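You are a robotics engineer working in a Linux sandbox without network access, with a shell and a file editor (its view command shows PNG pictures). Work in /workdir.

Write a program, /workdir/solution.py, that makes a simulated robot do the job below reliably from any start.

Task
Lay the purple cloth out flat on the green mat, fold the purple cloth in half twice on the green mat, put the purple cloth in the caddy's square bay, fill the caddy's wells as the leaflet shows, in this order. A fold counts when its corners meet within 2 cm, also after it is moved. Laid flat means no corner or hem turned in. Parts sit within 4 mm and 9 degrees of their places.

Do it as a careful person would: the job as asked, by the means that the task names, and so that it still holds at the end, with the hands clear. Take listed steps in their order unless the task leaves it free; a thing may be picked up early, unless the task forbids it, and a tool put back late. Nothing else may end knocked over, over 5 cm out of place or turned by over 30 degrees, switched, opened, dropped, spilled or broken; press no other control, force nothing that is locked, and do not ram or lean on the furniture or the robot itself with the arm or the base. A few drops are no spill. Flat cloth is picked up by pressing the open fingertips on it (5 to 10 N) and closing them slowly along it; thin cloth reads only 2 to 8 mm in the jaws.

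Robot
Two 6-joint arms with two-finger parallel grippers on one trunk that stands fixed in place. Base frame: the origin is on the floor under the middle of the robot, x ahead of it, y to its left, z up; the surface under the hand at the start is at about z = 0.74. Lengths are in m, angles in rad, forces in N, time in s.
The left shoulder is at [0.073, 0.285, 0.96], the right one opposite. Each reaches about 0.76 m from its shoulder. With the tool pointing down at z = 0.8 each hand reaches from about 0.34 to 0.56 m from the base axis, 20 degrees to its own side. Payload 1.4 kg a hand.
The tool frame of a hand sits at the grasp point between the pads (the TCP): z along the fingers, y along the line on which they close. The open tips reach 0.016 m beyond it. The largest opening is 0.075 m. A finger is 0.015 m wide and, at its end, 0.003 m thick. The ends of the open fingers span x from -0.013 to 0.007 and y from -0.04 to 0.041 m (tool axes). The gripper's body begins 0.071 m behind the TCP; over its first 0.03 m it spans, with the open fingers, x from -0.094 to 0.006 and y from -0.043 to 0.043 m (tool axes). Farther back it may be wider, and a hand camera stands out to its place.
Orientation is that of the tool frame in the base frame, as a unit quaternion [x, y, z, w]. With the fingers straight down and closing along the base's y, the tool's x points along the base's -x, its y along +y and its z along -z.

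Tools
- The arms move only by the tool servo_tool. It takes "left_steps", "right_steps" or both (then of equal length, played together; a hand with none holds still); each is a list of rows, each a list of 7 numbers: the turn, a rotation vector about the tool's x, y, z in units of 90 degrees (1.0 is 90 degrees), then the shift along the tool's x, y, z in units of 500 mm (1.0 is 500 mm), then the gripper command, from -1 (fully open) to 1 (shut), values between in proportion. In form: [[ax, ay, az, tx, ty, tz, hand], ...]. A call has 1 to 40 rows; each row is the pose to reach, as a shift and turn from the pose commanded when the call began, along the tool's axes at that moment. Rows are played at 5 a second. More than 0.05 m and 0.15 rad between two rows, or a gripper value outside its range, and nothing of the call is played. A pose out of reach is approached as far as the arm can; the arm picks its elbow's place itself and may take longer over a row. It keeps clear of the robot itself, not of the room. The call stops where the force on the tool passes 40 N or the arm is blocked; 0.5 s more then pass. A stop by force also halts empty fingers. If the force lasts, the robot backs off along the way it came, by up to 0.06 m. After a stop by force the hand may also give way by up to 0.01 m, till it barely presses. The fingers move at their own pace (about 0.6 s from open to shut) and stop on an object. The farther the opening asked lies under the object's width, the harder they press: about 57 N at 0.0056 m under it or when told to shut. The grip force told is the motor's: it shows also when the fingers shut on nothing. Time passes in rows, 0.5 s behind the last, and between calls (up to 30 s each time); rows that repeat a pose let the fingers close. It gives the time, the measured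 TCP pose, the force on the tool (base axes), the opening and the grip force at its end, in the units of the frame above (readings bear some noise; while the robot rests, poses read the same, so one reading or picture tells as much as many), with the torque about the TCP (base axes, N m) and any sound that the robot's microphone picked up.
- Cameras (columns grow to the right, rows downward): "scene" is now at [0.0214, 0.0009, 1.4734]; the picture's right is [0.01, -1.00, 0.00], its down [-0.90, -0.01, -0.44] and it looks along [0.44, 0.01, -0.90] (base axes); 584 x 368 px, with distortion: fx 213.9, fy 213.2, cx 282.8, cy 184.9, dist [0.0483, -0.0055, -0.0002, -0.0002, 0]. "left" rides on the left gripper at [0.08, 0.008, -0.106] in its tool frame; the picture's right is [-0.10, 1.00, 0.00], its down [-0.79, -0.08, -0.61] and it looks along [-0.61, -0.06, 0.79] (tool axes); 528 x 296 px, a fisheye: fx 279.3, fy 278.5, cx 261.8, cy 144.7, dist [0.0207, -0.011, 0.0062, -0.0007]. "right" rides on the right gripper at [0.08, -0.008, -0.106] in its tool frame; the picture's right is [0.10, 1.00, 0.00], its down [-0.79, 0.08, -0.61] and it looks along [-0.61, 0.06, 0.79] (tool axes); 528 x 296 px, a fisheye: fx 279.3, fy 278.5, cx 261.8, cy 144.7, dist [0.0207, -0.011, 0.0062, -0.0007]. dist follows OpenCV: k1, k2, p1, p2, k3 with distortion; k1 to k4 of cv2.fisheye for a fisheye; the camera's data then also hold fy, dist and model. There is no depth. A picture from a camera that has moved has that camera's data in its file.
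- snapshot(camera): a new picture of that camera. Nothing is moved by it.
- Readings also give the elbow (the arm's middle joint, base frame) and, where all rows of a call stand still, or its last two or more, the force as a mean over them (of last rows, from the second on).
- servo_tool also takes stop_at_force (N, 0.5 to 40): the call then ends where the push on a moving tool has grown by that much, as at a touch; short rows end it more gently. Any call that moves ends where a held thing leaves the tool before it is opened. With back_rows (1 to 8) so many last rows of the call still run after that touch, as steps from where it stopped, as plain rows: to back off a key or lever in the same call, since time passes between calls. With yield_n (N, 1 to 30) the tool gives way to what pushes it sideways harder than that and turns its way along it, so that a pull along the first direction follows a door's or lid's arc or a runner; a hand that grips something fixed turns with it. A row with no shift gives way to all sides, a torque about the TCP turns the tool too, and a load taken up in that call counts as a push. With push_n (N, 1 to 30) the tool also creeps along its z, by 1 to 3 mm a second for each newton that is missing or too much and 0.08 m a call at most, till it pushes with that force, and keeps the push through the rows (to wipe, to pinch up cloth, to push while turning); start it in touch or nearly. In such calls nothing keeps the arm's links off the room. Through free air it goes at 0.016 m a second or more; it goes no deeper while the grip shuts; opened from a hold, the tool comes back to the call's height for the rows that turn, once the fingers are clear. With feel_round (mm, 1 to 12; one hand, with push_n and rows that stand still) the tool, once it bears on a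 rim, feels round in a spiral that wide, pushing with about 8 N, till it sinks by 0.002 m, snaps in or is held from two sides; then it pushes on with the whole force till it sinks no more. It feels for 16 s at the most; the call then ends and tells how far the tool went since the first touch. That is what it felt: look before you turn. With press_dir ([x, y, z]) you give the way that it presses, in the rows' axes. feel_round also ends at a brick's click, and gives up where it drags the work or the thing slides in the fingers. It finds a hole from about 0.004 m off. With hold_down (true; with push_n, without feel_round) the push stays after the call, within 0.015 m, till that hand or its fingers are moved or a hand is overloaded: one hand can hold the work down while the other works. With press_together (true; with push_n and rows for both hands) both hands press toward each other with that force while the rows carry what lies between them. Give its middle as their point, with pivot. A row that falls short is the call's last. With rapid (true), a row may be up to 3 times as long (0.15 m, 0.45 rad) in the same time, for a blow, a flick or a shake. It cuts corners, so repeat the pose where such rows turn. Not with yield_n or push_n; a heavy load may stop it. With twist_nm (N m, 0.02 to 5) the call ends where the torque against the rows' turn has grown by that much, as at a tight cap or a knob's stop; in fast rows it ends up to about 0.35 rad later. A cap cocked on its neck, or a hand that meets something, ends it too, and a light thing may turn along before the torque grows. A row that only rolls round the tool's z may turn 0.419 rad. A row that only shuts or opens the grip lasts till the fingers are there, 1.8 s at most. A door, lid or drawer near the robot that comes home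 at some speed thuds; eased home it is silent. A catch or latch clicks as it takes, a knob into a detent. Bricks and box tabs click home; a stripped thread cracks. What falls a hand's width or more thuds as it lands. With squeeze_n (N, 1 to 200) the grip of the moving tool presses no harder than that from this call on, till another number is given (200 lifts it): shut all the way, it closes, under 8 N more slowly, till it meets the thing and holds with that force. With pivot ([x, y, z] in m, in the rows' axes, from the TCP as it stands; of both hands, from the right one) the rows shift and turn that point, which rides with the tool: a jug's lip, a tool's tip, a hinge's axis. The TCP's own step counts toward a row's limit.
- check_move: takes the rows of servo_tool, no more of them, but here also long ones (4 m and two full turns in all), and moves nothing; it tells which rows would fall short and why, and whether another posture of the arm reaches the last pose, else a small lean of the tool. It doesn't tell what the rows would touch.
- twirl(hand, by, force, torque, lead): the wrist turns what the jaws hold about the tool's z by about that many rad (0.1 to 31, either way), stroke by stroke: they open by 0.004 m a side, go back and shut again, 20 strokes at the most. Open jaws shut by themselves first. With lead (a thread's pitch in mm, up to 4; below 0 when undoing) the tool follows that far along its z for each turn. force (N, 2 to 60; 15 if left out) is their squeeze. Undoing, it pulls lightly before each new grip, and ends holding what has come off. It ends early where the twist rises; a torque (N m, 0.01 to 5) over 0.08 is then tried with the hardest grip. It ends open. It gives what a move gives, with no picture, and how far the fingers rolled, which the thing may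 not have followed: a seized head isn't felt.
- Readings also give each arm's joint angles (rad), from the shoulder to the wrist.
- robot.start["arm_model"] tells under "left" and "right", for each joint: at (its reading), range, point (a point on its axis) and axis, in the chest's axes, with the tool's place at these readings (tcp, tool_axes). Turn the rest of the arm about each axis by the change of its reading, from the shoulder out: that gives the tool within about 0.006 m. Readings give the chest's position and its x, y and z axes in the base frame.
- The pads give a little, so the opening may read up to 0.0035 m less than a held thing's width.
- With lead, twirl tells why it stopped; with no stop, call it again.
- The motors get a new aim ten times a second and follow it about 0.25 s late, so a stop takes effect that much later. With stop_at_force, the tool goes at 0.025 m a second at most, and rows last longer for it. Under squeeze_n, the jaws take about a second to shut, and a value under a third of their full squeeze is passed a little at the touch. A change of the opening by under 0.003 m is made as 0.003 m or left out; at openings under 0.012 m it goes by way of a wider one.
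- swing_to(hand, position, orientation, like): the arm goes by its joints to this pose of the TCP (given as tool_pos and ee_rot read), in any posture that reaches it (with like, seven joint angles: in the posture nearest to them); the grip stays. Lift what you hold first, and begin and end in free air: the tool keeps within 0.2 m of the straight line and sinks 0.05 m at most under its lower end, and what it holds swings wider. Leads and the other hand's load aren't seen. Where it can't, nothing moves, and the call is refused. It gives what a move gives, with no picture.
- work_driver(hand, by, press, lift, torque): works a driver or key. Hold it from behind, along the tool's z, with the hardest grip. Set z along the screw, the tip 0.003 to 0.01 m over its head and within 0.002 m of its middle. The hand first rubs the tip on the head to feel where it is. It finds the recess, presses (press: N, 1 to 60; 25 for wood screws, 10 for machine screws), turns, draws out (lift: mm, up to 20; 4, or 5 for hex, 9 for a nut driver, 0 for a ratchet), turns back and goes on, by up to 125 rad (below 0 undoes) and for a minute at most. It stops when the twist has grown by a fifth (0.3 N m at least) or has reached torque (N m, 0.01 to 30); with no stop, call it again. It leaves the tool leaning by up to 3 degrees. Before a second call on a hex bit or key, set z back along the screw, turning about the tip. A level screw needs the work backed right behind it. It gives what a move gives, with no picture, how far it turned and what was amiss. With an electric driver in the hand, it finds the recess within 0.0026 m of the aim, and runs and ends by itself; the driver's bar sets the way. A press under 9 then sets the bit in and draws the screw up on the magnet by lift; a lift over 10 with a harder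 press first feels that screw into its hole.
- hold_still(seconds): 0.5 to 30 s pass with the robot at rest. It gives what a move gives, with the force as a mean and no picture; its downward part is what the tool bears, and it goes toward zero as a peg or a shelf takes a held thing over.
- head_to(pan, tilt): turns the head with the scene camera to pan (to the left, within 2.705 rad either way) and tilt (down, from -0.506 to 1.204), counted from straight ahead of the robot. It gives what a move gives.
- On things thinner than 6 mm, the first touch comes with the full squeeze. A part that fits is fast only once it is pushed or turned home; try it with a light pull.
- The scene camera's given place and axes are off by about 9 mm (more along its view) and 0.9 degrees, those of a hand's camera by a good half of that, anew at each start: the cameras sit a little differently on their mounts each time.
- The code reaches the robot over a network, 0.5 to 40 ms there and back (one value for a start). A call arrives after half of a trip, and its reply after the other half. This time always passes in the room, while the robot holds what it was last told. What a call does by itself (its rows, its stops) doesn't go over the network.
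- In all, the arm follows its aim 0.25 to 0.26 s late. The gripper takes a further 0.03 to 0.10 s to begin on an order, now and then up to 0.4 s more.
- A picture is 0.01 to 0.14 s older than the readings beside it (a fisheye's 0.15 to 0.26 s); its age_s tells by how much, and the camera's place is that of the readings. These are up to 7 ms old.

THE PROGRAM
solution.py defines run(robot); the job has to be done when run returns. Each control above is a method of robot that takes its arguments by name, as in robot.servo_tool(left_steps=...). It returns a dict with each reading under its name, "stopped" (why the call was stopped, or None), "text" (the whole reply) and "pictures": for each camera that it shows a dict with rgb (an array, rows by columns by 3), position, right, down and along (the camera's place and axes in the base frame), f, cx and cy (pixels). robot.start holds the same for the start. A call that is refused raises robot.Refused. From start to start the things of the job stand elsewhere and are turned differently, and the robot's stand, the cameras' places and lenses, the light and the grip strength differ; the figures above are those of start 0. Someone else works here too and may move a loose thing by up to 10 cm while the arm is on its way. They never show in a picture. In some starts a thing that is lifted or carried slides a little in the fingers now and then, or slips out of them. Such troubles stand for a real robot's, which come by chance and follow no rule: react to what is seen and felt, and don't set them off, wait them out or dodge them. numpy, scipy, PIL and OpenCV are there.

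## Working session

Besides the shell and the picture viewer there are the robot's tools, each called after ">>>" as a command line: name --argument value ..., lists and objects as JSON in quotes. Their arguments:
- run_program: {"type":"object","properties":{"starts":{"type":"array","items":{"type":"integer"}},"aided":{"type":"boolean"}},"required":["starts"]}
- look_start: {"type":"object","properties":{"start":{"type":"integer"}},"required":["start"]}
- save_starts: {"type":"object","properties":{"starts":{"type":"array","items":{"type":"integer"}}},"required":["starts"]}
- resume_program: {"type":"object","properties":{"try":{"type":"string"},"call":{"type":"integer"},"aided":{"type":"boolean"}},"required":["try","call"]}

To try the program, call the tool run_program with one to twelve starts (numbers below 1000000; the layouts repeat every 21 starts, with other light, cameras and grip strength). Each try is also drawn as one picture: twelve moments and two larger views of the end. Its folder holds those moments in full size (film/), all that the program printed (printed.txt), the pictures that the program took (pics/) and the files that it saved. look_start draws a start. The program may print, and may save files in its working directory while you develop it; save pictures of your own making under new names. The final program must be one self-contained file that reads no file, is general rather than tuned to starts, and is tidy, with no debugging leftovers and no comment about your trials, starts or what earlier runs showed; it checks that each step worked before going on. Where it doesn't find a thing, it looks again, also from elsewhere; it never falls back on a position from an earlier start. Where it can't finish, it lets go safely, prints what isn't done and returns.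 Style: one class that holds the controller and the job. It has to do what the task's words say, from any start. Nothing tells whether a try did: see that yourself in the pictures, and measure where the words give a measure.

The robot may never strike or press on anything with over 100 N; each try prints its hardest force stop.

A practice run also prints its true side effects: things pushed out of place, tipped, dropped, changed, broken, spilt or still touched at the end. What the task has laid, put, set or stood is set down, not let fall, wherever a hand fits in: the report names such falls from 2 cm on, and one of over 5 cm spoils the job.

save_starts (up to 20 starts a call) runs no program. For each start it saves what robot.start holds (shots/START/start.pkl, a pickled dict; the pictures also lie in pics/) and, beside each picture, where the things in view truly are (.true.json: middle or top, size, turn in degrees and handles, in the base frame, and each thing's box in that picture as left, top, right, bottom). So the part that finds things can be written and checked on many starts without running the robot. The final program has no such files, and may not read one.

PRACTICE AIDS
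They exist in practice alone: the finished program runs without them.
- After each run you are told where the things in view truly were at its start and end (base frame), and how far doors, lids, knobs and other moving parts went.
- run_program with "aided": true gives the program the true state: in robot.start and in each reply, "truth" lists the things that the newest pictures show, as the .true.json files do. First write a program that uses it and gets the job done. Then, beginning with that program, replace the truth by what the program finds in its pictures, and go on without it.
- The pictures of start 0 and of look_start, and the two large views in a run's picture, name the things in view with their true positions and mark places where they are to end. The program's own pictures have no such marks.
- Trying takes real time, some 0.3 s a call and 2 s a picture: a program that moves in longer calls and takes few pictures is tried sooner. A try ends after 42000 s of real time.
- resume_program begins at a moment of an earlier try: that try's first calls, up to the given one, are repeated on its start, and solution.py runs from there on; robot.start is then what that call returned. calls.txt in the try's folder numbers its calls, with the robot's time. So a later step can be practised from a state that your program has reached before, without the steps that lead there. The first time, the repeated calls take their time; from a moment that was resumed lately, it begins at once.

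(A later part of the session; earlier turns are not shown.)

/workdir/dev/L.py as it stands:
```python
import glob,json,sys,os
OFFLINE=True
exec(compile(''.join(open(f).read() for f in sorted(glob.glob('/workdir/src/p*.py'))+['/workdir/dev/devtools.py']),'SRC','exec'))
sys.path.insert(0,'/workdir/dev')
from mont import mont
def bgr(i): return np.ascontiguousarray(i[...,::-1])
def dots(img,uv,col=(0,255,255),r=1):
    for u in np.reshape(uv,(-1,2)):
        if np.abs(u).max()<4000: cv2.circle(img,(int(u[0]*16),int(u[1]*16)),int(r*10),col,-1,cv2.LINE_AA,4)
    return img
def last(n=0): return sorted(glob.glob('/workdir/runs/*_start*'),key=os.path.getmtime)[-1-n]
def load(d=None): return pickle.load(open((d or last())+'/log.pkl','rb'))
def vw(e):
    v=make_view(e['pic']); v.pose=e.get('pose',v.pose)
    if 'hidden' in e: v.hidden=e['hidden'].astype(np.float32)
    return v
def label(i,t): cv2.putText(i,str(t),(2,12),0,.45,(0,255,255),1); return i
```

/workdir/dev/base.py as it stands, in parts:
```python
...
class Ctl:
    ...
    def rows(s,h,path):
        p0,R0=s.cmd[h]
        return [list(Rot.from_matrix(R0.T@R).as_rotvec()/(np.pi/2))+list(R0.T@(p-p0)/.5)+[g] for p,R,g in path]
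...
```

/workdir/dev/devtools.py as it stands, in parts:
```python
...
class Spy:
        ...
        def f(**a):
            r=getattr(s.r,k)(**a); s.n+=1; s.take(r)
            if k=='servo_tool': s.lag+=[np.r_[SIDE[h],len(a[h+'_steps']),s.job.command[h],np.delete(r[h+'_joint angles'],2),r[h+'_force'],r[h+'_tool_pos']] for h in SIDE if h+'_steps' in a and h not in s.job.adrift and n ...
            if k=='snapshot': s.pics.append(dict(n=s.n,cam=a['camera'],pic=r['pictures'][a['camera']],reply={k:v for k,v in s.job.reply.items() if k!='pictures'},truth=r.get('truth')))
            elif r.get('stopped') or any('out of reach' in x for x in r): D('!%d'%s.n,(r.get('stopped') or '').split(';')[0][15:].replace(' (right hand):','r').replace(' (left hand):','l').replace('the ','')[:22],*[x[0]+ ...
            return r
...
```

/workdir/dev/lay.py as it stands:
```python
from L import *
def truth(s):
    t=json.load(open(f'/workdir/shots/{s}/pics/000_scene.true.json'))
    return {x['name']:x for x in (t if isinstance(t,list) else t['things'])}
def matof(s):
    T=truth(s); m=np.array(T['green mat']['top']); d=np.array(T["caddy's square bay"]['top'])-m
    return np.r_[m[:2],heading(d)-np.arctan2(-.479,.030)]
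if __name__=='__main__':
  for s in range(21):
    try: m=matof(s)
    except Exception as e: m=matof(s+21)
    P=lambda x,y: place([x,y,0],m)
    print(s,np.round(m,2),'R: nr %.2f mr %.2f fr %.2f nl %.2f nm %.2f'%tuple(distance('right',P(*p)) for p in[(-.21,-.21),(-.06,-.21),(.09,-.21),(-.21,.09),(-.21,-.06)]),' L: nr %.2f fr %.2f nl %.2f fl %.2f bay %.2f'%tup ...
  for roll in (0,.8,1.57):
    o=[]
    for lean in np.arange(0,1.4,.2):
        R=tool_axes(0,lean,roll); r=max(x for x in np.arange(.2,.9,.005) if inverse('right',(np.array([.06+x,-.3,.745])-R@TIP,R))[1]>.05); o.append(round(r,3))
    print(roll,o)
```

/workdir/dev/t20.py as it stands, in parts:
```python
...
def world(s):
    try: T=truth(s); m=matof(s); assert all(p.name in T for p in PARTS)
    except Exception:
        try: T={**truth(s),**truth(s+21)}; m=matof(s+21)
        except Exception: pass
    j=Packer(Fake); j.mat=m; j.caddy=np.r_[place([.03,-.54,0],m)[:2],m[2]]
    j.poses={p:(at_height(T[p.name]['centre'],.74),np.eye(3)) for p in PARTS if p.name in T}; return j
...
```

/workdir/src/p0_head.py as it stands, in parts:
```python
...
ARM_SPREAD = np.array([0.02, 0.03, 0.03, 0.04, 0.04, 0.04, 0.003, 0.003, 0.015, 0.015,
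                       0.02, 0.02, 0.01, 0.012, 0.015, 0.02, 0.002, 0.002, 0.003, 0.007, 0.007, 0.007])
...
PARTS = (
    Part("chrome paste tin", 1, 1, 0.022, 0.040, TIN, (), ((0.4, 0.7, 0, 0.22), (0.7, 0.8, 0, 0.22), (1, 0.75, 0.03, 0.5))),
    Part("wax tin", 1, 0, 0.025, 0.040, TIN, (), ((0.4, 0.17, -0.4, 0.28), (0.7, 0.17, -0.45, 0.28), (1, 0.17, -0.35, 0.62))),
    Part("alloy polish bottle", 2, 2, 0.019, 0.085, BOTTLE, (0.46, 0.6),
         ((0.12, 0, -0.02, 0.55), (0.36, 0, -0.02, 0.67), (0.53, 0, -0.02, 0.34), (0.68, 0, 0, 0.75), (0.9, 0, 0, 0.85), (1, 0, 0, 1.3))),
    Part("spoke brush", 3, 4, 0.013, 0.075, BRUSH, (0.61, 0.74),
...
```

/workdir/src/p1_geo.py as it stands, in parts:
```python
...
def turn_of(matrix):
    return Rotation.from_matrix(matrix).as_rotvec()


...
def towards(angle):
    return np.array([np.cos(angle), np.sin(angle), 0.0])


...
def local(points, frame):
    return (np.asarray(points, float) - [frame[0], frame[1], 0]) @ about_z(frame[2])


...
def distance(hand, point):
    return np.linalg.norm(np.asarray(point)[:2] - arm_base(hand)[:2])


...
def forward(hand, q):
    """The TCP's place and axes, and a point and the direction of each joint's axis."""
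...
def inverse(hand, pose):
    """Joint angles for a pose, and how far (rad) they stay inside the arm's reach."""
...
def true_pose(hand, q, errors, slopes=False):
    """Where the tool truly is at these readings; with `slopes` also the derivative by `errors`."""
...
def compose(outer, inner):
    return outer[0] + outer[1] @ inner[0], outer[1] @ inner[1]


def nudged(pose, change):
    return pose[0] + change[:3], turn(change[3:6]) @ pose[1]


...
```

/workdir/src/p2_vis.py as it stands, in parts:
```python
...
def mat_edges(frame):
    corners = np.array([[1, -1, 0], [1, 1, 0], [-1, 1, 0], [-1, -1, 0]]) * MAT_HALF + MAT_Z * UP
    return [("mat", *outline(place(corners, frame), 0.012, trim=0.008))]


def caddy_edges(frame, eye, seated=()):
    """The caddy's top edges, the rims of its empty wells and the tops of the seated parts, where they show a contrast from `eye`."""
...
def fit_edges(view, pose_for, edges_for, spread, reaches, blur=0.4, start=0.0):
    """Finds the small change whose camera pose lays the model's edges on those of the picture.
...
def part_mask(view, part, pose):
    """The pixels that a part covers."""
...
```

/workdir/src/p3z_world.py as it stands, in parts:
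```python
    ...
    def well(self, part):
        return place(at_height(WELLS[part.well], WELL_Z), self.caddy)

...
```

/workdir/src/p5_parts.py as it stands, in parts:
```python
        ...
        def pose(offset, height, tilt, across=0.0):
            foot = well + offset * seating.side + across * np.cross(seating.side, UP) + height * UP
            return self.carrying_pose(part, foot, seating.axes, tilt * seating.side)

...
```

```bash
cd /workdir && for s in 8 10; do echo "== $s"; cat runs/073_start$s/dbg.txt | tr -d , | tr "\n" ";" | sed 's/;#/\n#/g' | cut -c1-330 | head -14; done; cat dev/t31.py dev/t32.py dev/t24.py dev/t23.py
```

```text
== 8
cad (-0 -3 3);(-1 -0 6);WRONG alloy (-22 -1) U;MARK cal 27 t 42;WRONG alloy (-22 -5) U;
#wax t q16;l0.2 h24;H105;n82(0 -1);10;5;-1;c51/68 OK;WRONG alloy (-22 -1) U;
#chrom q20;l0.2 h23;H65;n61(-0 -1);17;18F12;18F8;n59(-0 -1);11;5;-1;c44/62 OK;WRONG alloy (-22 -5) U;
#alloy q49;
#alloy q41;l0.1 h40;DROP;MOVED alloy (6 -5) 0;WRONG alloy (-8 3) L;
#alloy q40;l0.1 h40;H65;n13(-14 -2);21;21;n15(-16 -1);20;20;n13(-12 -1);21;21;n8(-15 -1);24;23;n15(-14 -1);21;21;n12(-10 -2);22;22;the alloy polish bottle did not go into its well;MOVED alloy (-2 -4) 0;WRONG alloy (-10 3) L;
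#alloy q42;l0.1 h40;H65;n12(-13 -2);22;22;n8(-13 -2);24;23;n11(-21 -2);21;20;n12(-15 -2);19;19;n12(-13 -1);21F8;21;n11(-13 -2);21;21;the alloy polish bottle did not go into its well;WRONG alloy (-9 2) L;
#alloy q43;l0.1 h41;H65;n13(-10 -4);26;26;n11(-15 -1);20;20;n15(-11 -1);21;20;n11(-15 -1);19;18;n14(-13 -1);21;20;n14(-13 -2);19;18;the alloy polish bottle did not go into its well;MOVED alloy (-3 -4) 0;WRONG alloy (-10 2) L;
#alloy q44;l0.1 h40;H65;n10(-16 -2);22;21;n10(-12 -2);25;24;n18(-12 -2);22F8;22;n11(-12 -2);22;21;n10(-15 -4);25;25;n15(-14 -2);19F8;19;the alloy polish bottle did not go into its well;MOVED alloy (-4 -5) 0;WRONG alloy (-7 -1) L;
#alloy q46;l0.1 h41;H65;n11(-13 -2);21;21;n13(-11 -1);21;20;n11(-10 -1);23;22;n9(-7 -1);22;22;n12(-24 -1);19;19;n13(-12 -2);19;19;the alloy polish bottle did not go into its well;MOVED alloy (-3 -4) 0;WRONG alloy (-8 -1) L;
#alloy q44;l0.1 h41;H65;n13(-12 -2);22;21;n12(-11 -2);24F9;24;n9(-14 -3);24F8;25;n10(-21 -3);23;23;n13(-15 -2);22;21;n14(-15 -2);18;18;the alloy polish bottle did not go into its well;MOVED alloy (-0 -5) 0;WRONG alloy (-8 0) L;
#alloy q44;l0.0 h41;H65;n12(-6 -10);30;30;n5(-19 -1);24;24;n17(-7 -9);33;32;n5(-20 -1);23;23;n13(-7 -9);31;32;n8(-9 -0);21;21;the alloy polish bottle did not go into its well;MOVED alloy (-3 -4) 0;WRONG alloy (-9 0) L;
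#alloy q50;!598  r:meet the robot's ;!599 1r force on tool passe;l0.0 h39;H65;n15(22 16);29;29;n8(9 21);24;23;n20(23 19);30;29;n6(11 21);25;24;n15(22 17);32;32;n6(12 21);21;22;the alloy polish bottle did not go into its well;EXC Trouble('the alloy polish bottle could not be put into its well') ['experiment:1915' 'fill_wells:1791
== 10
cad (-1 -1 6);(-3 -0 14);WRONG alloy (-15 2) U;MARK cal 27 t 41;WRONG alloy (-15 2) U;
#wax t q18;l0.2 h24;H95;n68(2 -1);10;4;1;c48/65 OK;MOVED alloy (-1 4) 0;WRONG alloy (-17 2) U;
#chrom q21;l0.2 h25;H65;n58(1 -1);9;2;1;c44/60 OK;WRONG alloy (-13 2) U;
#alloy q25;l0.3 h25;DROP;WRONG alloy (-3 3) L;
#alloy q39;l0.3 h23;H95;n32(-1 1);19;12;1;-0;c41/66 OK;
#touch q30;l0.2 h25;DROP;MOVED touch (16 28) 90;MOVED visor (5 -6) 0;
#spoke q23;l0.2 h25;DROP;
#touch q29L;!170 1r force on tool passe;the fingers missed the touch-up paint bottle;
#spoke q24;l0.2 h24;H65;n32(0 0);12;5;-1;c42/63 OK;
#touch q25L;l0.4 h7;MOVED touch (-32 336) 83;MOVED visor (12 -4) 0;
#touch q36L;l0.0 h4;MOVED touch (-7 -42) 90;
#touch q31L;l0.7 h6;MOVED touch (21 -146) 0;
#touch q24;l0.2 h25;H55;n36(-0 -0);17;16F10;4;-1;c43/66 OK;
#visor q31;l0.2 h24;DROP;MOVED visor (-3 4) 75;
from t24 import *
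from t20 import Fake
R={}
for d,e,p,c,tilt in pcases(sys.argv[1]):
    if len(e['filled'])<2: continue
    v=vw(e); j=Packer(Fake); j.caddy=e['caddy']; S=[q for q in PARTS if q.well in e['filled']]; fing=v.hidden.copy(); pose=v.pose
    part=pose[1].T@(e['part'][0]+p.height/2*e['part'][1][:,2]-pose[0]); TWl=place(at_height(WELLS[p.well],0)+[.03,-.54,0],e['mat']); o=[]
    for use in(0,1):
        v.hidden=np.max([fing,part_mask(v,p,e['part'])]+[part_mask(v,q,(j.well(q),np.eye(3)))/(1+use) for q in S],0); spread=np.array([0.0025] * 3 + [0.007] * 3)
        ch,_,n=max((fit_edges(v,lambda c:nudged(pose,c),lambda eye:caddy_edges(j.caddy,eye,S),spread,(7,4,2.5),start=s) for s in [0]+[np.r_[.006*towards(a),0,0,0] for a in range(6)]),key=lambda f:f[2]-np.linalg.norm(f[0]/spread))
        q=nudged(pose,ch); err=(j.well(p)-(q[0]+q[1]@part)-(TWl-c))[:2]; o.append((n,1e3*np.linalg.norm(err)))
    R.setdefault((d[-7:],p.name[:5]),[]).append(o)
for k,v in R.items(): print(*k,np.mean(v,0).round().astype(int).ravel(),end=' | ')
print(np.mean([np.mean(v,0) for v in R.values()],0))
from t24 import *
ims=[]
for a in sys.argv[1:]:
    d,tag,k=a.split(':'); d,e,p,c,tilt=[x for x in pcases(d.replace('s','_start'),tag)][int(k)]; v=vw(e); S=3
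    im=cv2.resize((255*(bgr(v.rgb)/255)**.55).astype(np.uint8),None,fx=S,fy=S,interpolation=cv2.INTER_CUBIC)
    for kind,P,_ in caddy_edges(e['caddy'],v.pose[0],[q for q in PARTS if q.well in e['filled']]): dots(im,project(v,P)*S+1,(0,255,255),2)
    f,R=e['part']
    for kind,P,_ in part_edges(p,R.T@(v.pose[0]-f)): dots(im,project(v,f+P[::2]@R.T)*S+1,(0,0,255),2)
    ims.append(label(np.ascontiguousarray(im[::-1,::-1][200:,560:1080]),a))
mont(ims,3,'/workdir/view/a.png',1)
from lay import *
def pcases(pat,tag='XL'):
  for d in sorted(glob.glob('/workdir/runs/'+pat)):
    s=int(d.split('start')[1])%21
    try: tm=matof(s)
    except Exception: tm=matof(s+21)
    for e in load(d):
        if e.get('tag','').startswith(tag):
            p=PARTS[e['k']]; t=[t for t in e['truth'] if t['name']==p.name]
            if t and t[0]['foot_top_z'][0]>.76: yield d[-11:],e,p,place(local(t[0]['centre'],tm),e['mat']),t[0]['tilt']
if __name__=='__main__':
  ims={}
  for d,e,p,c,tilt in pcases('065*13'):
    v=vw(e); f=c-p.height/2*UP; r=unit(c-v.pose[0]); a=unit(np.cross(r,UP)); G=f+np.arange(-.028,.028,1/5000)[None,:,None]*a+np.arange(.1,-.03,-1/5000)[:,None,None]*UP
    im=(255*(bgr(sample(v.rgb,project(v,G)))/255)**.6).astype(np.uint8)
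    for z in np.arange(0,1.01,.1):
        for s in(-1,1): dots(im,[140+s*p.radius*5000,500-z*p.height*5000],r=2)
    w=int(p.radius*5000)+22; ims[p]=im[:,max(0,140-w):140+w]
  cv2.imwrite('/workdir/view/a.png',np.hstack(list(ims.values())))
from lay import *
ims=[]
for a in sys.argv[1:]:
    d,tag,k=a.split(':'); d=d.replace('s','_start')
    e=[e for e in load('/workdir/runs/'+d) if e.get('tag','').startswith(tag)][int(k)]; v=vw(e)
    im=cv2.resize((255*(bgr(v.rgb)/255)**.7).astype(np.uint8),None,fx=2,fy=2,interpolation=cv2.INTER_CUBIC)
    if e['caddy'] is not None:
      for kind,P,_ in caddy_edges(e['caddy'],v.pose[0]): dots(im,project(v,P)*2+.5,(0,255,255),2)
    if 'part' in e:
      f,R=e['part']
      for kind,P,_ in part_edges(PARTS[e['k']],R.T@(v.pose[0]-f)): dots(im,project(v,f+P[::2]@R.T)*2+.5,(0,0,255),2)
    ims.append(label(cv2.resize(im[::-1,::-1] if e['cam']!='scene' else im[100:692,56:1112],(528,296),interpolation=cv2.INTER_AREA),a))
mont(ims,3,'/workdir/view/a.png',1)
```

```bash
cd /workdir/dev && cat lay.py | head -60; cat > t41.py <<'E'
from lay import *
L=load('/workdir/runs/073_start8')
for e in L[:60]:
    if e['cam']=='right' and 'tool' in e and e['tool'] is not None:
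        r=e['reply']; p=np.array(r['right_tool_pos']); print(e['n'],e['tag'],np.round(p*1e3).astype(int),np.round((e['tool'][0]-p)*1e3).astype(int),np.round(1e3*turn_of(e['tool'][1]@Rotation.from_quat(r['right_ee_rot']).as_matrix().T)).astype(int),np.round(e['caddy']*1e3))
    if e['n']>135: break
E
python3 t41.py
```

```text
from L import *
def truth(s):
    t=json.load(open(f'/workdir/shots/{s}/pics/000_scene.true.json'))
    return {x['name']:x for x in (t if isinstance(t,list) else t['things'])}
def matof(s):
    T=truth(s); m=np.array(T['green mat']['top']); d=np.array(T["caddy's square bay"]['top'])-m
    return np.r_[m[:2],heading(d)-np.arctan2(-.479,.030)]
if __name__=='__main__':
  for s in range(21):
    try: m=matof(s)
    except Exception as e: m=matof(s+21)
    P=lambda x,y: place([x,y,0],m)
    print(s,np.round(m,2),'R: nr %.2f mr %.2f fr %.2f nl %.2f nm %.2f'%tuple(distance('right',P(*p)) for p in[(-.21,-.21),(-.06,-.21),(.09,-.21),(-.21,.09),(-.21,-.06)]),' L: nr %.2f fr %.2f nl %.2f fl %.2f bay %.2f'%tuple(distance('left',P(*p)) for p in[(-.21,-.21),(.09,-.21),(-.21,.09),(.09,.09),(.03,-.479)]),'Rbay %.2f'%distance('right',P(.03,-.479)), 'nl x %.2f'%P(-.21,.09)[0])
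  for roll in (0,.8,1.57):
    o=[]
    for lean in np.arange(0,1.4,.2):
        R=tool_axes(0,lean,roll); r=max(x for x in np.arange(.2,.9,.005) if inverse('right',(np.array([.06+x,-.3,.745])-R@TIP,R))[1]>.05); o.append(round(r,3))
    print(roll,o)
27 measure_caddy r27 [395 -53 989] [ -3 -19  -5] [-70  56   1] [ 487. -155.  -50.]
32 inspect_part r32 [ 280 -128  880] [ -3 -21  -2] [-67  52  -1] [ 487. -152.  -47.]
43 XLwax t [ 425 -196  821] [ -8 -15  -1] [-37  76   5] [ 487. -152.  -47.]
54 XAwax t [ 430 -204  828] [ -9 -11  -3] [-31  80   9] [ 487. -152.  -47.]
60 inspect_part r60 [324   4 884] [  1 -24  -5] [-85  38   0] [ 487. -152.  -47.]
72 XLchrom [ 488 -203  822] [ -9 -13  -1] [-33  81   5] [ 487. -152.  -47.]
80 XLchrom [ 490 -201  816] [ -9 -13  -3] [-34  83   4] [ 487. -152.  -47.]
91 XAchrom [ 495 -208  831] [-10  -9  -4] [-27  83   7] [ 487. -152.  -47.]
97 inspect_part r97 [247 -16 881] [  2 -24  -3] [-92  29   1] [ 487. -152.  -47.]
100 inspect_part r100 [191   0 902] [  8 -24   1] [-93  13   7] [ 487. -152.  -47.]
116 inspect_part r116 [205   0 901] [  6 -24   0] [-90  18   6] [ 487. -152.  -47.]
128 XLalloy [ 543 -205  832] [-10 -16  -4] [-43  87   7] [ 487. -152.  -47.]
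137 XLalloy [ 545 -198  836] [ -7 -17  -5] [-46  82   3] [ 487. -152.  -47.]
```

```bash
cd /workdir/dev && cat > t41.py <<'E'
from lay import *
L=load('/workdir/runs/073_start8')
for e in L[:60]:
    t=[t for t in e['truth'] or [] if 'bay' in t['name']]
    if t and e['n']>80: print(e['n'],e.get('tag'),t[0]['top'],t[0]['yaw'])
    if e['n']>135: break
E
python3 t41.py; python3 t23.py 073s8:XLchrom:1 073s8:XAchrom:0 073s8:XLalloy:0
```

```text
91 XAchrom [0.5, -0.085, 0.745] -93.0
94 XS [0.5, -0.085, 0.745] -93.0
97 inspect_part r97 [0.5, -0.085, 0.745] -93.0
100 inspect_part r100 [0.5, -0.085, 0.745] -93.0
113 XS [0.5, -0.085, 0.745] -93.0
116 inspect_part r116 [0.5, -0.085, 0.745] -93.0
128 XLalloy [0.5, -0.085, 0.745] -93.0
137 XLalloy [0.5, -0.085, 0.745] -93.0
```

View /workdir/view/a.png

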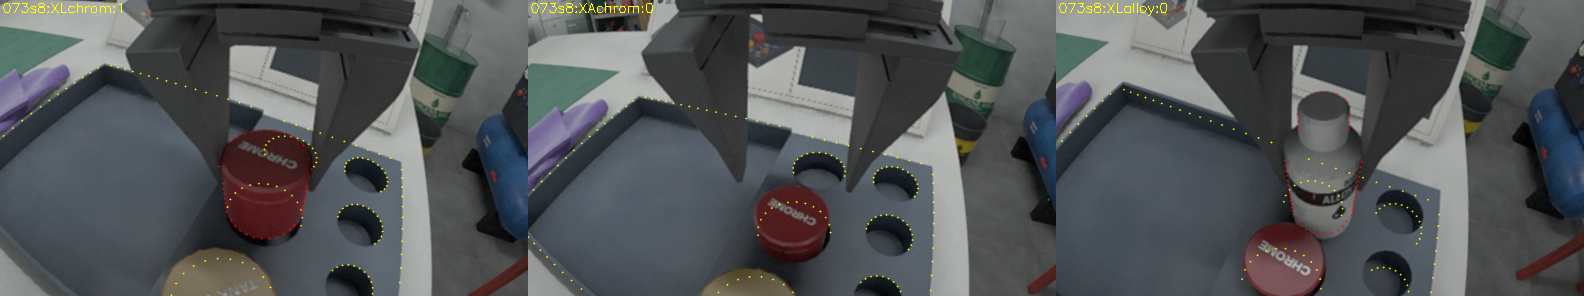

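```bash
cd /workdir/dev && cat > t41.py <<'E'
from lay import *
L=load('/workdir/runs/073_start8'); k=0
for e in L:
    if e.get('tag','')[:2] in('XL','XA'):
        v=vw(e); S=[q for q in PARTS if q.well in e.get('filled',[0,1])]; pose=v.pose; tool=e['tool']; mount=(tool[1].T@(pose[0]-tool[0]),tool[1].T@pose[1])
        if 'part' in e: v.hidden=np.maximum(v.hidden,part_mask(v,PARTS[e['k']],e['part']))
        spread=np.array([0.01] * 3 + [0.04] * 3)
        ch,_,n=max((fit_edges(v,lambda c:compose(nudged(tool,c),mount),lambda eye:caddy_edges(e['caddy'],eye,S),spread,(12,7,4,2.5),start=s) for s in [0]+[np.r_[.012*towards(a),0,0,0] for a in range(6)]),key=lambda f:f[2])
        t=nudged(tool,ch); r=e['reply']; p=np.array(r['right_tool_pos'])
        print(e['n'],e['tag'],n,np.round((t[0]-p)*1e3).astype(int),np.round(1e3*turn_of(t[1]@Rotation.from_quat(r['right_ee_rot']).as_matrix().T)).astype(int),np.round(np.delete(r['right_joint angles'],2),2)); k+=1
        if k>9: break
E
python3 t41.py
```

```text
43 XLwax t 83 [ -8 -15  -1] [-37  78   4] [0.32 0.5  1.84 0.56 1.7  0.08]
54 XAwax t 74 [ -9 -11  -3] [-31  81   9] [0.25 0.48 1.84 0.56 1.56 0.03]
72 XLchrom 61 [ -9 -13  -1] [-34  79   6] [0.26 0.69 1.52 0.67 1.7  0.06]
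80 XLchrom 60 [ -9 -13  -3] [-34  79   6] [0.27 0.72 1.5  0.67 1.7  0.06]
91 XAchrom 73 [-10  -9  -4] [-27  83   8] [0.2  0.68 1.5  0.69 1.57 0.02]
128 XLalloy 48 [-20 -17  -6] [-34  95   4] [0.23 1.05 0.82 1.13 1.69 0.07]
137 XLalloy 50 [-20 -19  -7] [-32  91   6] [0.24 1.07 0.77 1.15 1.69 0.08]
146 XLalloy 52 [-20 -17  -7] [-33  93   7] [0.24 1.05 0.79 1.15 1.69 0.08]
155 XLalloy 50 [-20 -18  -8] [-32  97   6] [0.24 1.06 0.77 1.15 1.69 0.07]
164 XLalloy 47 [-19 -17  -7] [-30  93   8] [0.24 1.06 0.81 1.12 1.69 0.08]
```

```bash
cd /workdir/dev && cat > t42.py <<'E'
from lay import *
out={}
for d in sorted(glob.glob('/workdir/runs/07[0-3]_start*')):
  S0=[]; rows=[]
  for e in load(d):
    if e['cam']!='right' or e.get('tool') is None or e.get('caddy') is None: continue
    v=vw(e); S0=e.get('filled',S0); S=[q for q in PARTS if q.well in S0]; pose=v.pose; tool=e['tool']; mount=(tool[1].T@(pose[0]-tool[0]),tool[1].T@pose[1])
    if 'part' in e: v.hidden=np.maximum(v.hidden,part_mask(v,PARTS[e['k']],e['part']))
    if e['tag'][:2]=='XA': S0=list(S0)+[PARTS[e['k']].well]
    spread=np.array([0.004] * 3 + [0.01] * 3); near=e['tag'][0]=='X'
    ch,W,n=max((fit_edges(v,lambda c:compose(nudged(tool,c),mount),lambda eye:caddy_edges(e['caddy'],eye,S)+([] if near else mat_edges(e['mat'])),spread,(9,4,2.5),start=s) for s in [0]+[np.r_[.011*towards(a),0,0,0] for a in range(6) if near]),key=lambda f:f[2]-np.linalg.norm(f[0]/spread))
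    r=e['reply']; q=inverse('right',(np.array(r['right_tool_pos']),Rotation.from_quat(r['right_ee_rot']).as_matrix()))[0]
    rows.append((e['tag'],q,nudged(tool,ch),W,n,ch))
    if len(rows)>34: break
  out[d[-11:]]=rows; print(d[-11:],len(rows),[(r[0][:7],int(1e3*np.linalg.norm(r[5][:3])),r[4]) for r in rows if np.linalg.norm(r[5][:3])>.004][:3])
pickle.dump(out,open('sight.pkl','wb'))
E
time python3 t42.py
```

```text
070_start19 2 []
/070_start9 2 []
/071_start1 15 []
071_start19 7 []
/071_start8 25 [('XLalloy', 4, 46), ('XLalloy', 5, 43), ('XLalloy', 5, 45)]
/071_start9 35 []
/072_start0 11 []
072_start12 12 []
072_start18 12 []
/072_start3 12 []
073_start10 35 [('inspect', 12, 48), ('XLvisor', 11, 21), ('XLvisor', 5, 14)]
073_start19 20 []
/073_start8 35 [('XLalloy', 10, 50), ('XLalloy', 13, 52), ('XLalloy', 10, 51)]
/073_start9 35 [('inspect', 10, 81), ('inspect', 8, 80), ('inspect', 8, 57)]
real	0m23.861s
user	0m23.762s
sys	0m0.223s
```

```bash
cd /workdir/dev && cat > t43.py <<'E'
from lay import *
O=pickle.load(open('sight.pkl','rb'))
def load4(q,err):
    point,axes,joints=forward('right',q+err[:6]); m=[(0.4, joints[4][0]), (0.9, point + axes @ [-0.04, 0, -0.11])]
    return np.array([9.8*np.cross(sum(a*(b-joints[j][0]) for a,b in m[j-3:]),joints[j][1])[2] for j in(3,4)])
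for k in ('/073_start8','/071_start8','/071_start1','/073_start9','/071_start9'):
  R=[r for r in O[k] if r[4]>=25][:22]; spread=np.array([0.004] * 3 + [0.01] * 3)
  Ws=[np.linalg.cholesky(np.linalg.inv(4*np.linalg.inv(r[3]+np.diag(spread**-2.)/50)+np.diag([.0008]*3+[.002]*3)**2)).T for r in R]; s=k
  for name,n,f,sp in (('none',1,lambda q,e,x:0,1),('lin',6,lambda q,e,x:x*(q-[0,.5,1.6,.6,1.57,0]),.02),('sin',12,lambda q,e,x:x[:6]*np.sin(q)+x[6:]*np.cos(q),.02),('sin2',12,lambda q,e,x:x[:6]*np.sin(2*q)+x[6:]*np.cos(2*q),.02),('back',4,lambda q,e,x:np.r_[0,0,0,x[:2]*np.tanh((load4(q,e)-10*x[2:])/.1),0],.02)):
    def res(p):
        e,x=p[:22],p[22:]; o=[e/ARM_SPREAD,x/sp]
        for r,W in zip(R,Ws):
            P=true_pose('right',r[1]+f(r[1],e,x),e); o.append(W@np.r_[r[2][0]-P[0],turn_of(r[2][1]@P[1].T)])
        return np.concatenate(o)
    F=least_squares(res,np.zeros(22+n),x_scale=.01); s+=' %s %.0f'%(name,2*F.cost)
    if name=='none': s+=' '+str(np.round(np.linalg.norm(F.fun[23:].reshape(-1,6),axis=1)).astype(int))
  print(s)
E
python3 t43.py
```

```text
/073_start8 none 471 [6 8 2 4 2 7 6 7 6 4 3 2 3 2 3 2 3 3 3 4 4 3] lin 319 sin 188 sin2 175 back 375
/071_start8 none 810 [7 6 6 2 4 8 7 2 4 4 4 6 6 6 5 6 5 6 6 5 5 5] lin 504 sin 397 sin2 336 back 791
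/071_start1 none 31 [1 1 2 2 2 1 1 1 1 1 1 1 1] lin 26 sin 25 sin2 23 back 28
/073_start9 none 127 [2 2 2 2 2 1 3 2 2 2 2 2 3 2 3 1 2 4 1 2 4 2] lin 123 sin 116 sin2 115 back 125
/071_start9 none 514 [ 4  4  5  3  3  3 12  8  5  3  2  1  1  1  2  2  4  4  5  5  6  6] lin 474 sin 460 sin2 432 back 379
```

```bash
cd /workdir/dev && cat > t44.py <<'E'
from lay import *
O=pickle.load(open('sight.pkl','rb'))
for k in ('/073_start8','/071_start9'):
    R=[r for r in O[k] if r[4]>=25][:15]; spread=np.array([0.004] * 3 + [0.01] * 3)
    Ws=[np.linalg.cholesky(np.linalg.inv(4*np.linalg.inv(r[3]+np.diag(spread**-2.)/50)+np.diag([.0008]*3+[.002]*3)**2)).T for r in R]
    def raw(e): return [np.r_[r[2][0]-P[0],turn_of(r[2][1]@P[1].T)] for r in R for P in [true_pose('right',r[1],e)]]
    for sc in(1,5):
        F=least_squares(lambda e: np.concatenate([e/ARM_SPREAD/sc]+[W@x for W,x in zip(Ws,raw(e))]),np.zeros(22),x_scale=.01); print(k,round(2*F.cost),np.round(F.x/ARM_SPREAD).astype(int))
        if sc==1:
          for r,x in zip(R,raw(F.x)): print(r[0][:7],r[4],*np.round(r[1],1),'|',*np.round(x*1e3).astype(int))
E
python3 t44.py
```

```text
/073_start8 368 [-1  0 -2  4  0 -1  2  1 -1  0  0  0 -1  1 -2 -1  1  1  1 -2 -2  0]
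measure 115 0.6 0.4 1.3 1.1 1.5 0.0 | 4 1 2 -1 -2 -1
inspect 138 0.6 0.0 2.2 0.7 1.5 -0.1 | -1 -3 -2 -5 8 -3
XLwax t 80 0.3 0.5 1.8 0.6 1.7 0.1 | 0 0 1 4 -1 0
XAwax t 85 0.2 0.5 1.8 0.6 1.6 0.0 | 0 1 0 0 1 7
inspect 61 0.8 0.4 1.7 0.8 1.5 0.1 | -1 -1 0 2 -2 0
XLchrom 59 0.3 0.7 1.5 0.7 1.7 0.1 | 2 2 3 2 -9 2
XLchrom 60 0.3 0.7 1.5 0.7 1.7 0.1 | 2 2 2 2 -10 2
XAchrom 71 0.2 0.7 1.5 0.7 1.6 0.0 | 2 4 2 0 0 3
inspect 117 0.9 0.3 1.9 0.8 1.6 0.8 | 0 -4 0 -1 10 -1
inspect 96 1.0 0.5 1.6 1.2 1.5 0.8 | 4 -2 -2 5 -1 2
inspect 95 1.0 0.4 1.6 1.1 1.5 0.8 | 2 -2 -1 5 0 2
XLalloy 50 0.2 1.1 0.8 1.1 1.7 0.1 | -4 -1 -1 -4 -10 -1
XLalloy 52 0.2 1.1 0.8 1.2 1.7 0.1 | -4 -2 -2 -3 -16 0
XLalloy 51 0.2 1.0 0.8 1.1 1.7 0.1 | -3 0 -1 -1 -9 3
XLalloy 48 0.2 1.1 0.8 1.2 1.7 0.1 | -4 -2 -3 0 -6 2
/073_start8 324 [-1  0 -3  4  1 -1  2  3 -1  0  1  0 -1  0 -2 -1  2  1  1 -3 -2  0]
/071_start9 241 [ 0  0  0  0  0  1  0  0  1  1  0  0  0 -1  0  0  0 -1 -1  0 -1  0]
spot_pa 108 0.4 0.2 2.1 0.4 1.5 -0.0 | 0 0 0 -1 -5 -2
XLwax t 92 0.2 1.0 1.0 0.7 1.4 -0.5 | -1 -2 -1 -1 4 1
XAwax t 117 0.2 1.2 0.7 0.9 1.3 -0.5 | -2 -1 -1 -3 2 4
spot_pa 161 -0.2 0.4 1.9 0.4 1.1 -0.7 | 0 -1 -1 1 1 2
XLchrom 80 0.2 1.2 0.8 0.5 1.6 0.3 | 1 0 1 0 -3 6
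XAchrom 105 0.3 1.2 0.6 0.6 1.7 0.2 | 1 0 1 2 -3 8
slide_c 28 0.3 1.1 0.6 1.4 1.5 -1.8 | -5 -5 -1 1 -2 16
slide_c 30 0.4 1.0 0.7 1.3 1.5 -1.8 | -4 -3 -2 6 -7 11
slide_c 26 0.4 1.0 0.7 1.3 1.6 -1.8 | -2 -1 -2 7 -6 4
slide_c 29 0.4 1.1 0.6 1.4 1.5 -1.8 | -1 1 -2 5 -5 -4
slide_c 29 0.4 1.1 0.6 1.4 1.5 -1.8 | 0 1 -3 8 -9 -7
slide_c 27 0.4 1.1 0.7 1.4 1.5 -1.8 | 1 2 -2 4 -5 -8
slide_c 28 0.3 1.1 0.7 1.4 1.5 -1.8 | 2 3 -2 6 -6 -11
slide_c 29 0.4 1.1 0.7 1.4 1.6 -1.8 | 2 3 -2 5 -4 -10
slide_c 27 0.3 1.1 0.7 1.4 1.5 -1.8 | 2 4 -1 1 -3 -11
/071_start9 226 [ 0 -1  1  0  0  1  1 -2  2  5  0  0 -1 -1 -1  0  0 -1 -1  0 -1  0]
```

```bash
cd /workdir/dev && cat > t45.py <<'E'
from lay import *
O=pickle.load(open('sight.pkl','rb')); spread=np.array([0.004] * 3 + [0.01] * 3)
def tp(q,e,k):
    B=np.c_[np.diag(np.sin(k*q)),np.diag(np.cos(k*q))]; P,S=true_pose('right',q+B@e[22:],e[:22],True); return P,np.c_[S,S[:,:6]@B]
for name,k,sx,loc in (('now',1,1e-5,9e9),('loc.5',1,1e-5,.5),('loc.25',1,1e-5,.25),('sin',1,.015,9e9),('sin2',2,.006,9e9),('sin2loc',2,.006,.5),('sin3',3,.004,9e9),('sin4',4,.003,9e9)):
  A,B=[],[]
  for key,R in O.items():
    R=[r for r in R if r[4]>=35 and r[0][:5]!='slide'][:20]; SP=np.r_[ARM_SPREAD,[sx]*12]; e=np.zeros(34)
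    Ws=[np.linalg.cholesky(np.linalg.inv(4*np.linalg.inv(r[3]+np.diag(spread**-2.)/50)+np.diag([.0008]*3+[.002]*3)**2)).T for r in R]
    miss=lambda r,P: np.r_[r[2][0]-P[0],turn_of(r[2][1]@P[1].T)]
    for i,r0 in enumerate(R):
        if i>2: B.append(np.linalg.norm(miss(r0,tp(r0[1],e,k)[0])[:3]))
        for _ in range(3):
            S,M=[np.diag(1/SP)],[-e/SP]
            for r,W in zip(R[:i+1],Ws):
                P,s=tp(r[1],e,k); m=W@miss(r,P); t=1/np.sqrt(1+m@m/12)/np.hypot(1,np.linalg.norm(r[1]-r0[1])/loc); S.append(t*W@s); M.append(t*m)
            e=e+np.linalg.lstsq(np.concatenate(S),np.concatenate(M),rcond=None)[0]
        if i>2: A.append(np.linalg.norm(miss(r0,tp(r0[1],e,k)[0])[:3]))
  print(name,'post',np.percentile(A,[50,90,99]).round(4)*1e3,'pred',np.percentile(B,[50,90,99]).round(4)*1e3)
E
python3 t45.py
```

```text
now post [ 1.4  8.2 13.8] pred [ 2.   9.3 14.4]
loc.5 post [ 1.   2.3 11.5] pred [ 2.   4.1 13.4]
loc.25 post [0.7 1.8 5.1] pred [ 2.1  4.3 12.3]
sin post [1.2 2.9 9.9] pred [ 1.9  4.1 12.1]
sin2 post [1.2 2.9 9.4] pred [ 1.9  4.1 11.5]
sin2loc post [0.9 2.1 6.7] pred [ 2.   3.9 11.3]
sin3 post [1.2 3.  9.2] pred [ 1.9  4.1 11.3]
sin4 post [1.3 3.  9. ] pred [ 1.9  4.  11.2]
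```

```bash
cd /workdir/dev && cat t20.py | head -20; cat > t46.py <<'E'
from t20 import *
for s in (19,9,11,20,13,16,5):
    j=world(s); print(s,np.round(j.mat,2),'R',[round(distance('right',j.well(p)),2) for p in PARTS],'L',[round(distance('left',j.well(p)),2) for p in PARTS])
    print('   ',[tuple(np.round(local(j.poses[p][0],j.caddy)[:2]*1e3).astype(int).tolist()) for p in PARTS],'L',[round(distance('left',j.poses[p][0]),2) for p in PARTS])
E
python3 t46.py | sed 's/np.float64//g'; python3 -c "
import cv2
im=cv2.imread('/workdir/shots/19/pics/000_scene.png'); cv2.imwrite('/workdir/view/a.png',cv2.resize(im[40:300,130:480],None,fx=2.5,fy=2.5,interpolation=cv2.INTER_CUBIC))"
```

```text
from lay import *
class Fake: start={h+k:v for h in SIDE for k,v in (('_tool_pos',[.3,.3*SIDE[h],1.]),('_ee_rot',[0,1,0,0]))}
def world(s):
    try: T=truth(s); m=matof(s); assert all(p.name in T for p in PARTS)
    except Exception:
        try: T={**truth(s),**truth(s+21)}; m=matof(s+21)
        except Exception: pass
    j=Packer(Fake); j.mat=m; j.caddy=np.r_[place([.03,-.54,0],m)[:2],m[2]]
    j.poses={p:(at_height(T[p.name]['centre'],.74),np.eye(3)) for p in PARTS if p.name in T}; return j
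if __name__=='__main__':
  for s in range(21):
    j=world(s); o=[]
    loose=dict(j.feet)
    for p in PARTS:
        w=j.well(p); j.feet[p]=w; best=None
        for lean in np.arange(0,1.4,.05):
            for h in ('right','left'):
              for sw in (0,.2,-.2,.4,-.4,.6,-.6,.9,-.9):
                for z in ([.028] if p.height<.05 else [.03,.5*p.height,.83*p.height]):
                    R=tool_axes(bearing(h,w)+sw,lean); P=(w+z*UP+.008*R[:,2]*[1,1,0],R)
19 [0.35 0.33 0.61] R [(0.68), (0.63), (0.74), (0.68), (0.65), (0.76), (0.72)] L [(0.81), (0.79), (0.83), (0.85), (0.84), (0.88), (0.87)]
    [(-243, -143), (-150, 25), (-237, -24), (-162, 138), (-233, 126), (-232, 38), (-162, -43)] L [(0.83), (0.67), (0.71), (0.56), (0.56), (0.65), (0.74)]
9 [0.34 0.35 0.55] R [(0.64), (0.58), (0.69), (0.63), (0.6), (0.72), (0.67)] L [(0.77), (0.74), (0.79), (0.81), (0.8), (0.85), (0.83)]
    [(-184, -106), (-186, 57), (-198, -20), (-260, 15), (-143, -45), (-234, 135), (-262, -125)] L [(0.75), (0.59), (0.67), (0.63), (0.7), (0.51), (0.77)]
11 [0.55 0.08 0.11] R [(0.63), (0.57), (0.68), (0.63), (0.6), (0.71), (0.67)] L [(1.01), (0.98), (1.03), (1.04), (1.03), (1.09), (1.07)]
    [(-167, 110), (-231, -15), (-154, -108), (-150, -36), (-216, -167), (-231, 132), (-219, -111)] L [(0.77), (0.86), (0.98), (0.91), (1.01), (0.73), (0.96)]
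20 [0.51 0.1  0.19] R [(0.63), (0.57), (0.68), (0.63), (0.6), (0.71), (0.67)] L [(0.99), (0.96), (1.01), (1.03), (1.01), (1.07), (1.05)]
    [(-173, -76), (-150, 15), (-155, 102), (-195, -149), (-217, 4), (-258, 161), (-258, -67)] L [(0.93), (0.85), (0.77), (1.0), (0.84), (0.68), (0.9)]
13 [0.5  0.06 0.13] R [(0.6), (0.55), (0.65), (0.61), (0.58), (0.69), (0.65)] L [(1.0), (0.98), (1.03), (1.04), (1.03), (1.08), (1.06)]
    [(-182, -135), (-236, 2), (-240, 137), (-278, -63), (-155, -26), (-161, 88), (-202, -67)] L [(1.0), (0.86), (0.72), (0.91), (0.9), (0.8), (0.93)]
16 [0.51 0.11 0.12] R [(0.58), (0.53), (0.64), (0.59), (0.55), (0.67), (0.62)] L [(0.96), (0.93), (0.99), (1.0), (0.98), (1.04), (1.02)]
    [(-240, -13), (-171, -86), (-260, 227), (-150, 103), (-155, 15), (-233, 51), (-175, -165)] L [(0.82), (0.91), (0.59), (0.74), (0.82), (0.76), (0.98)]
5 [0.48 0.32 0.22] R [(0.59), (0.53), (0.65), (0.57), (0.53), (0.66), (0.62)] L [(0.81), (0.78), (0.85), (0.85), (0.83), (0.9), (0.87)]
    [(-153, -171), (-219, -83), (-267, 174), (-203, 12), (-164, 63), (-150, 144), (-215, 85)] L [(0.83), (0.73), (0.47), (0.65), (0.62), (0.55), (0.57)]
```

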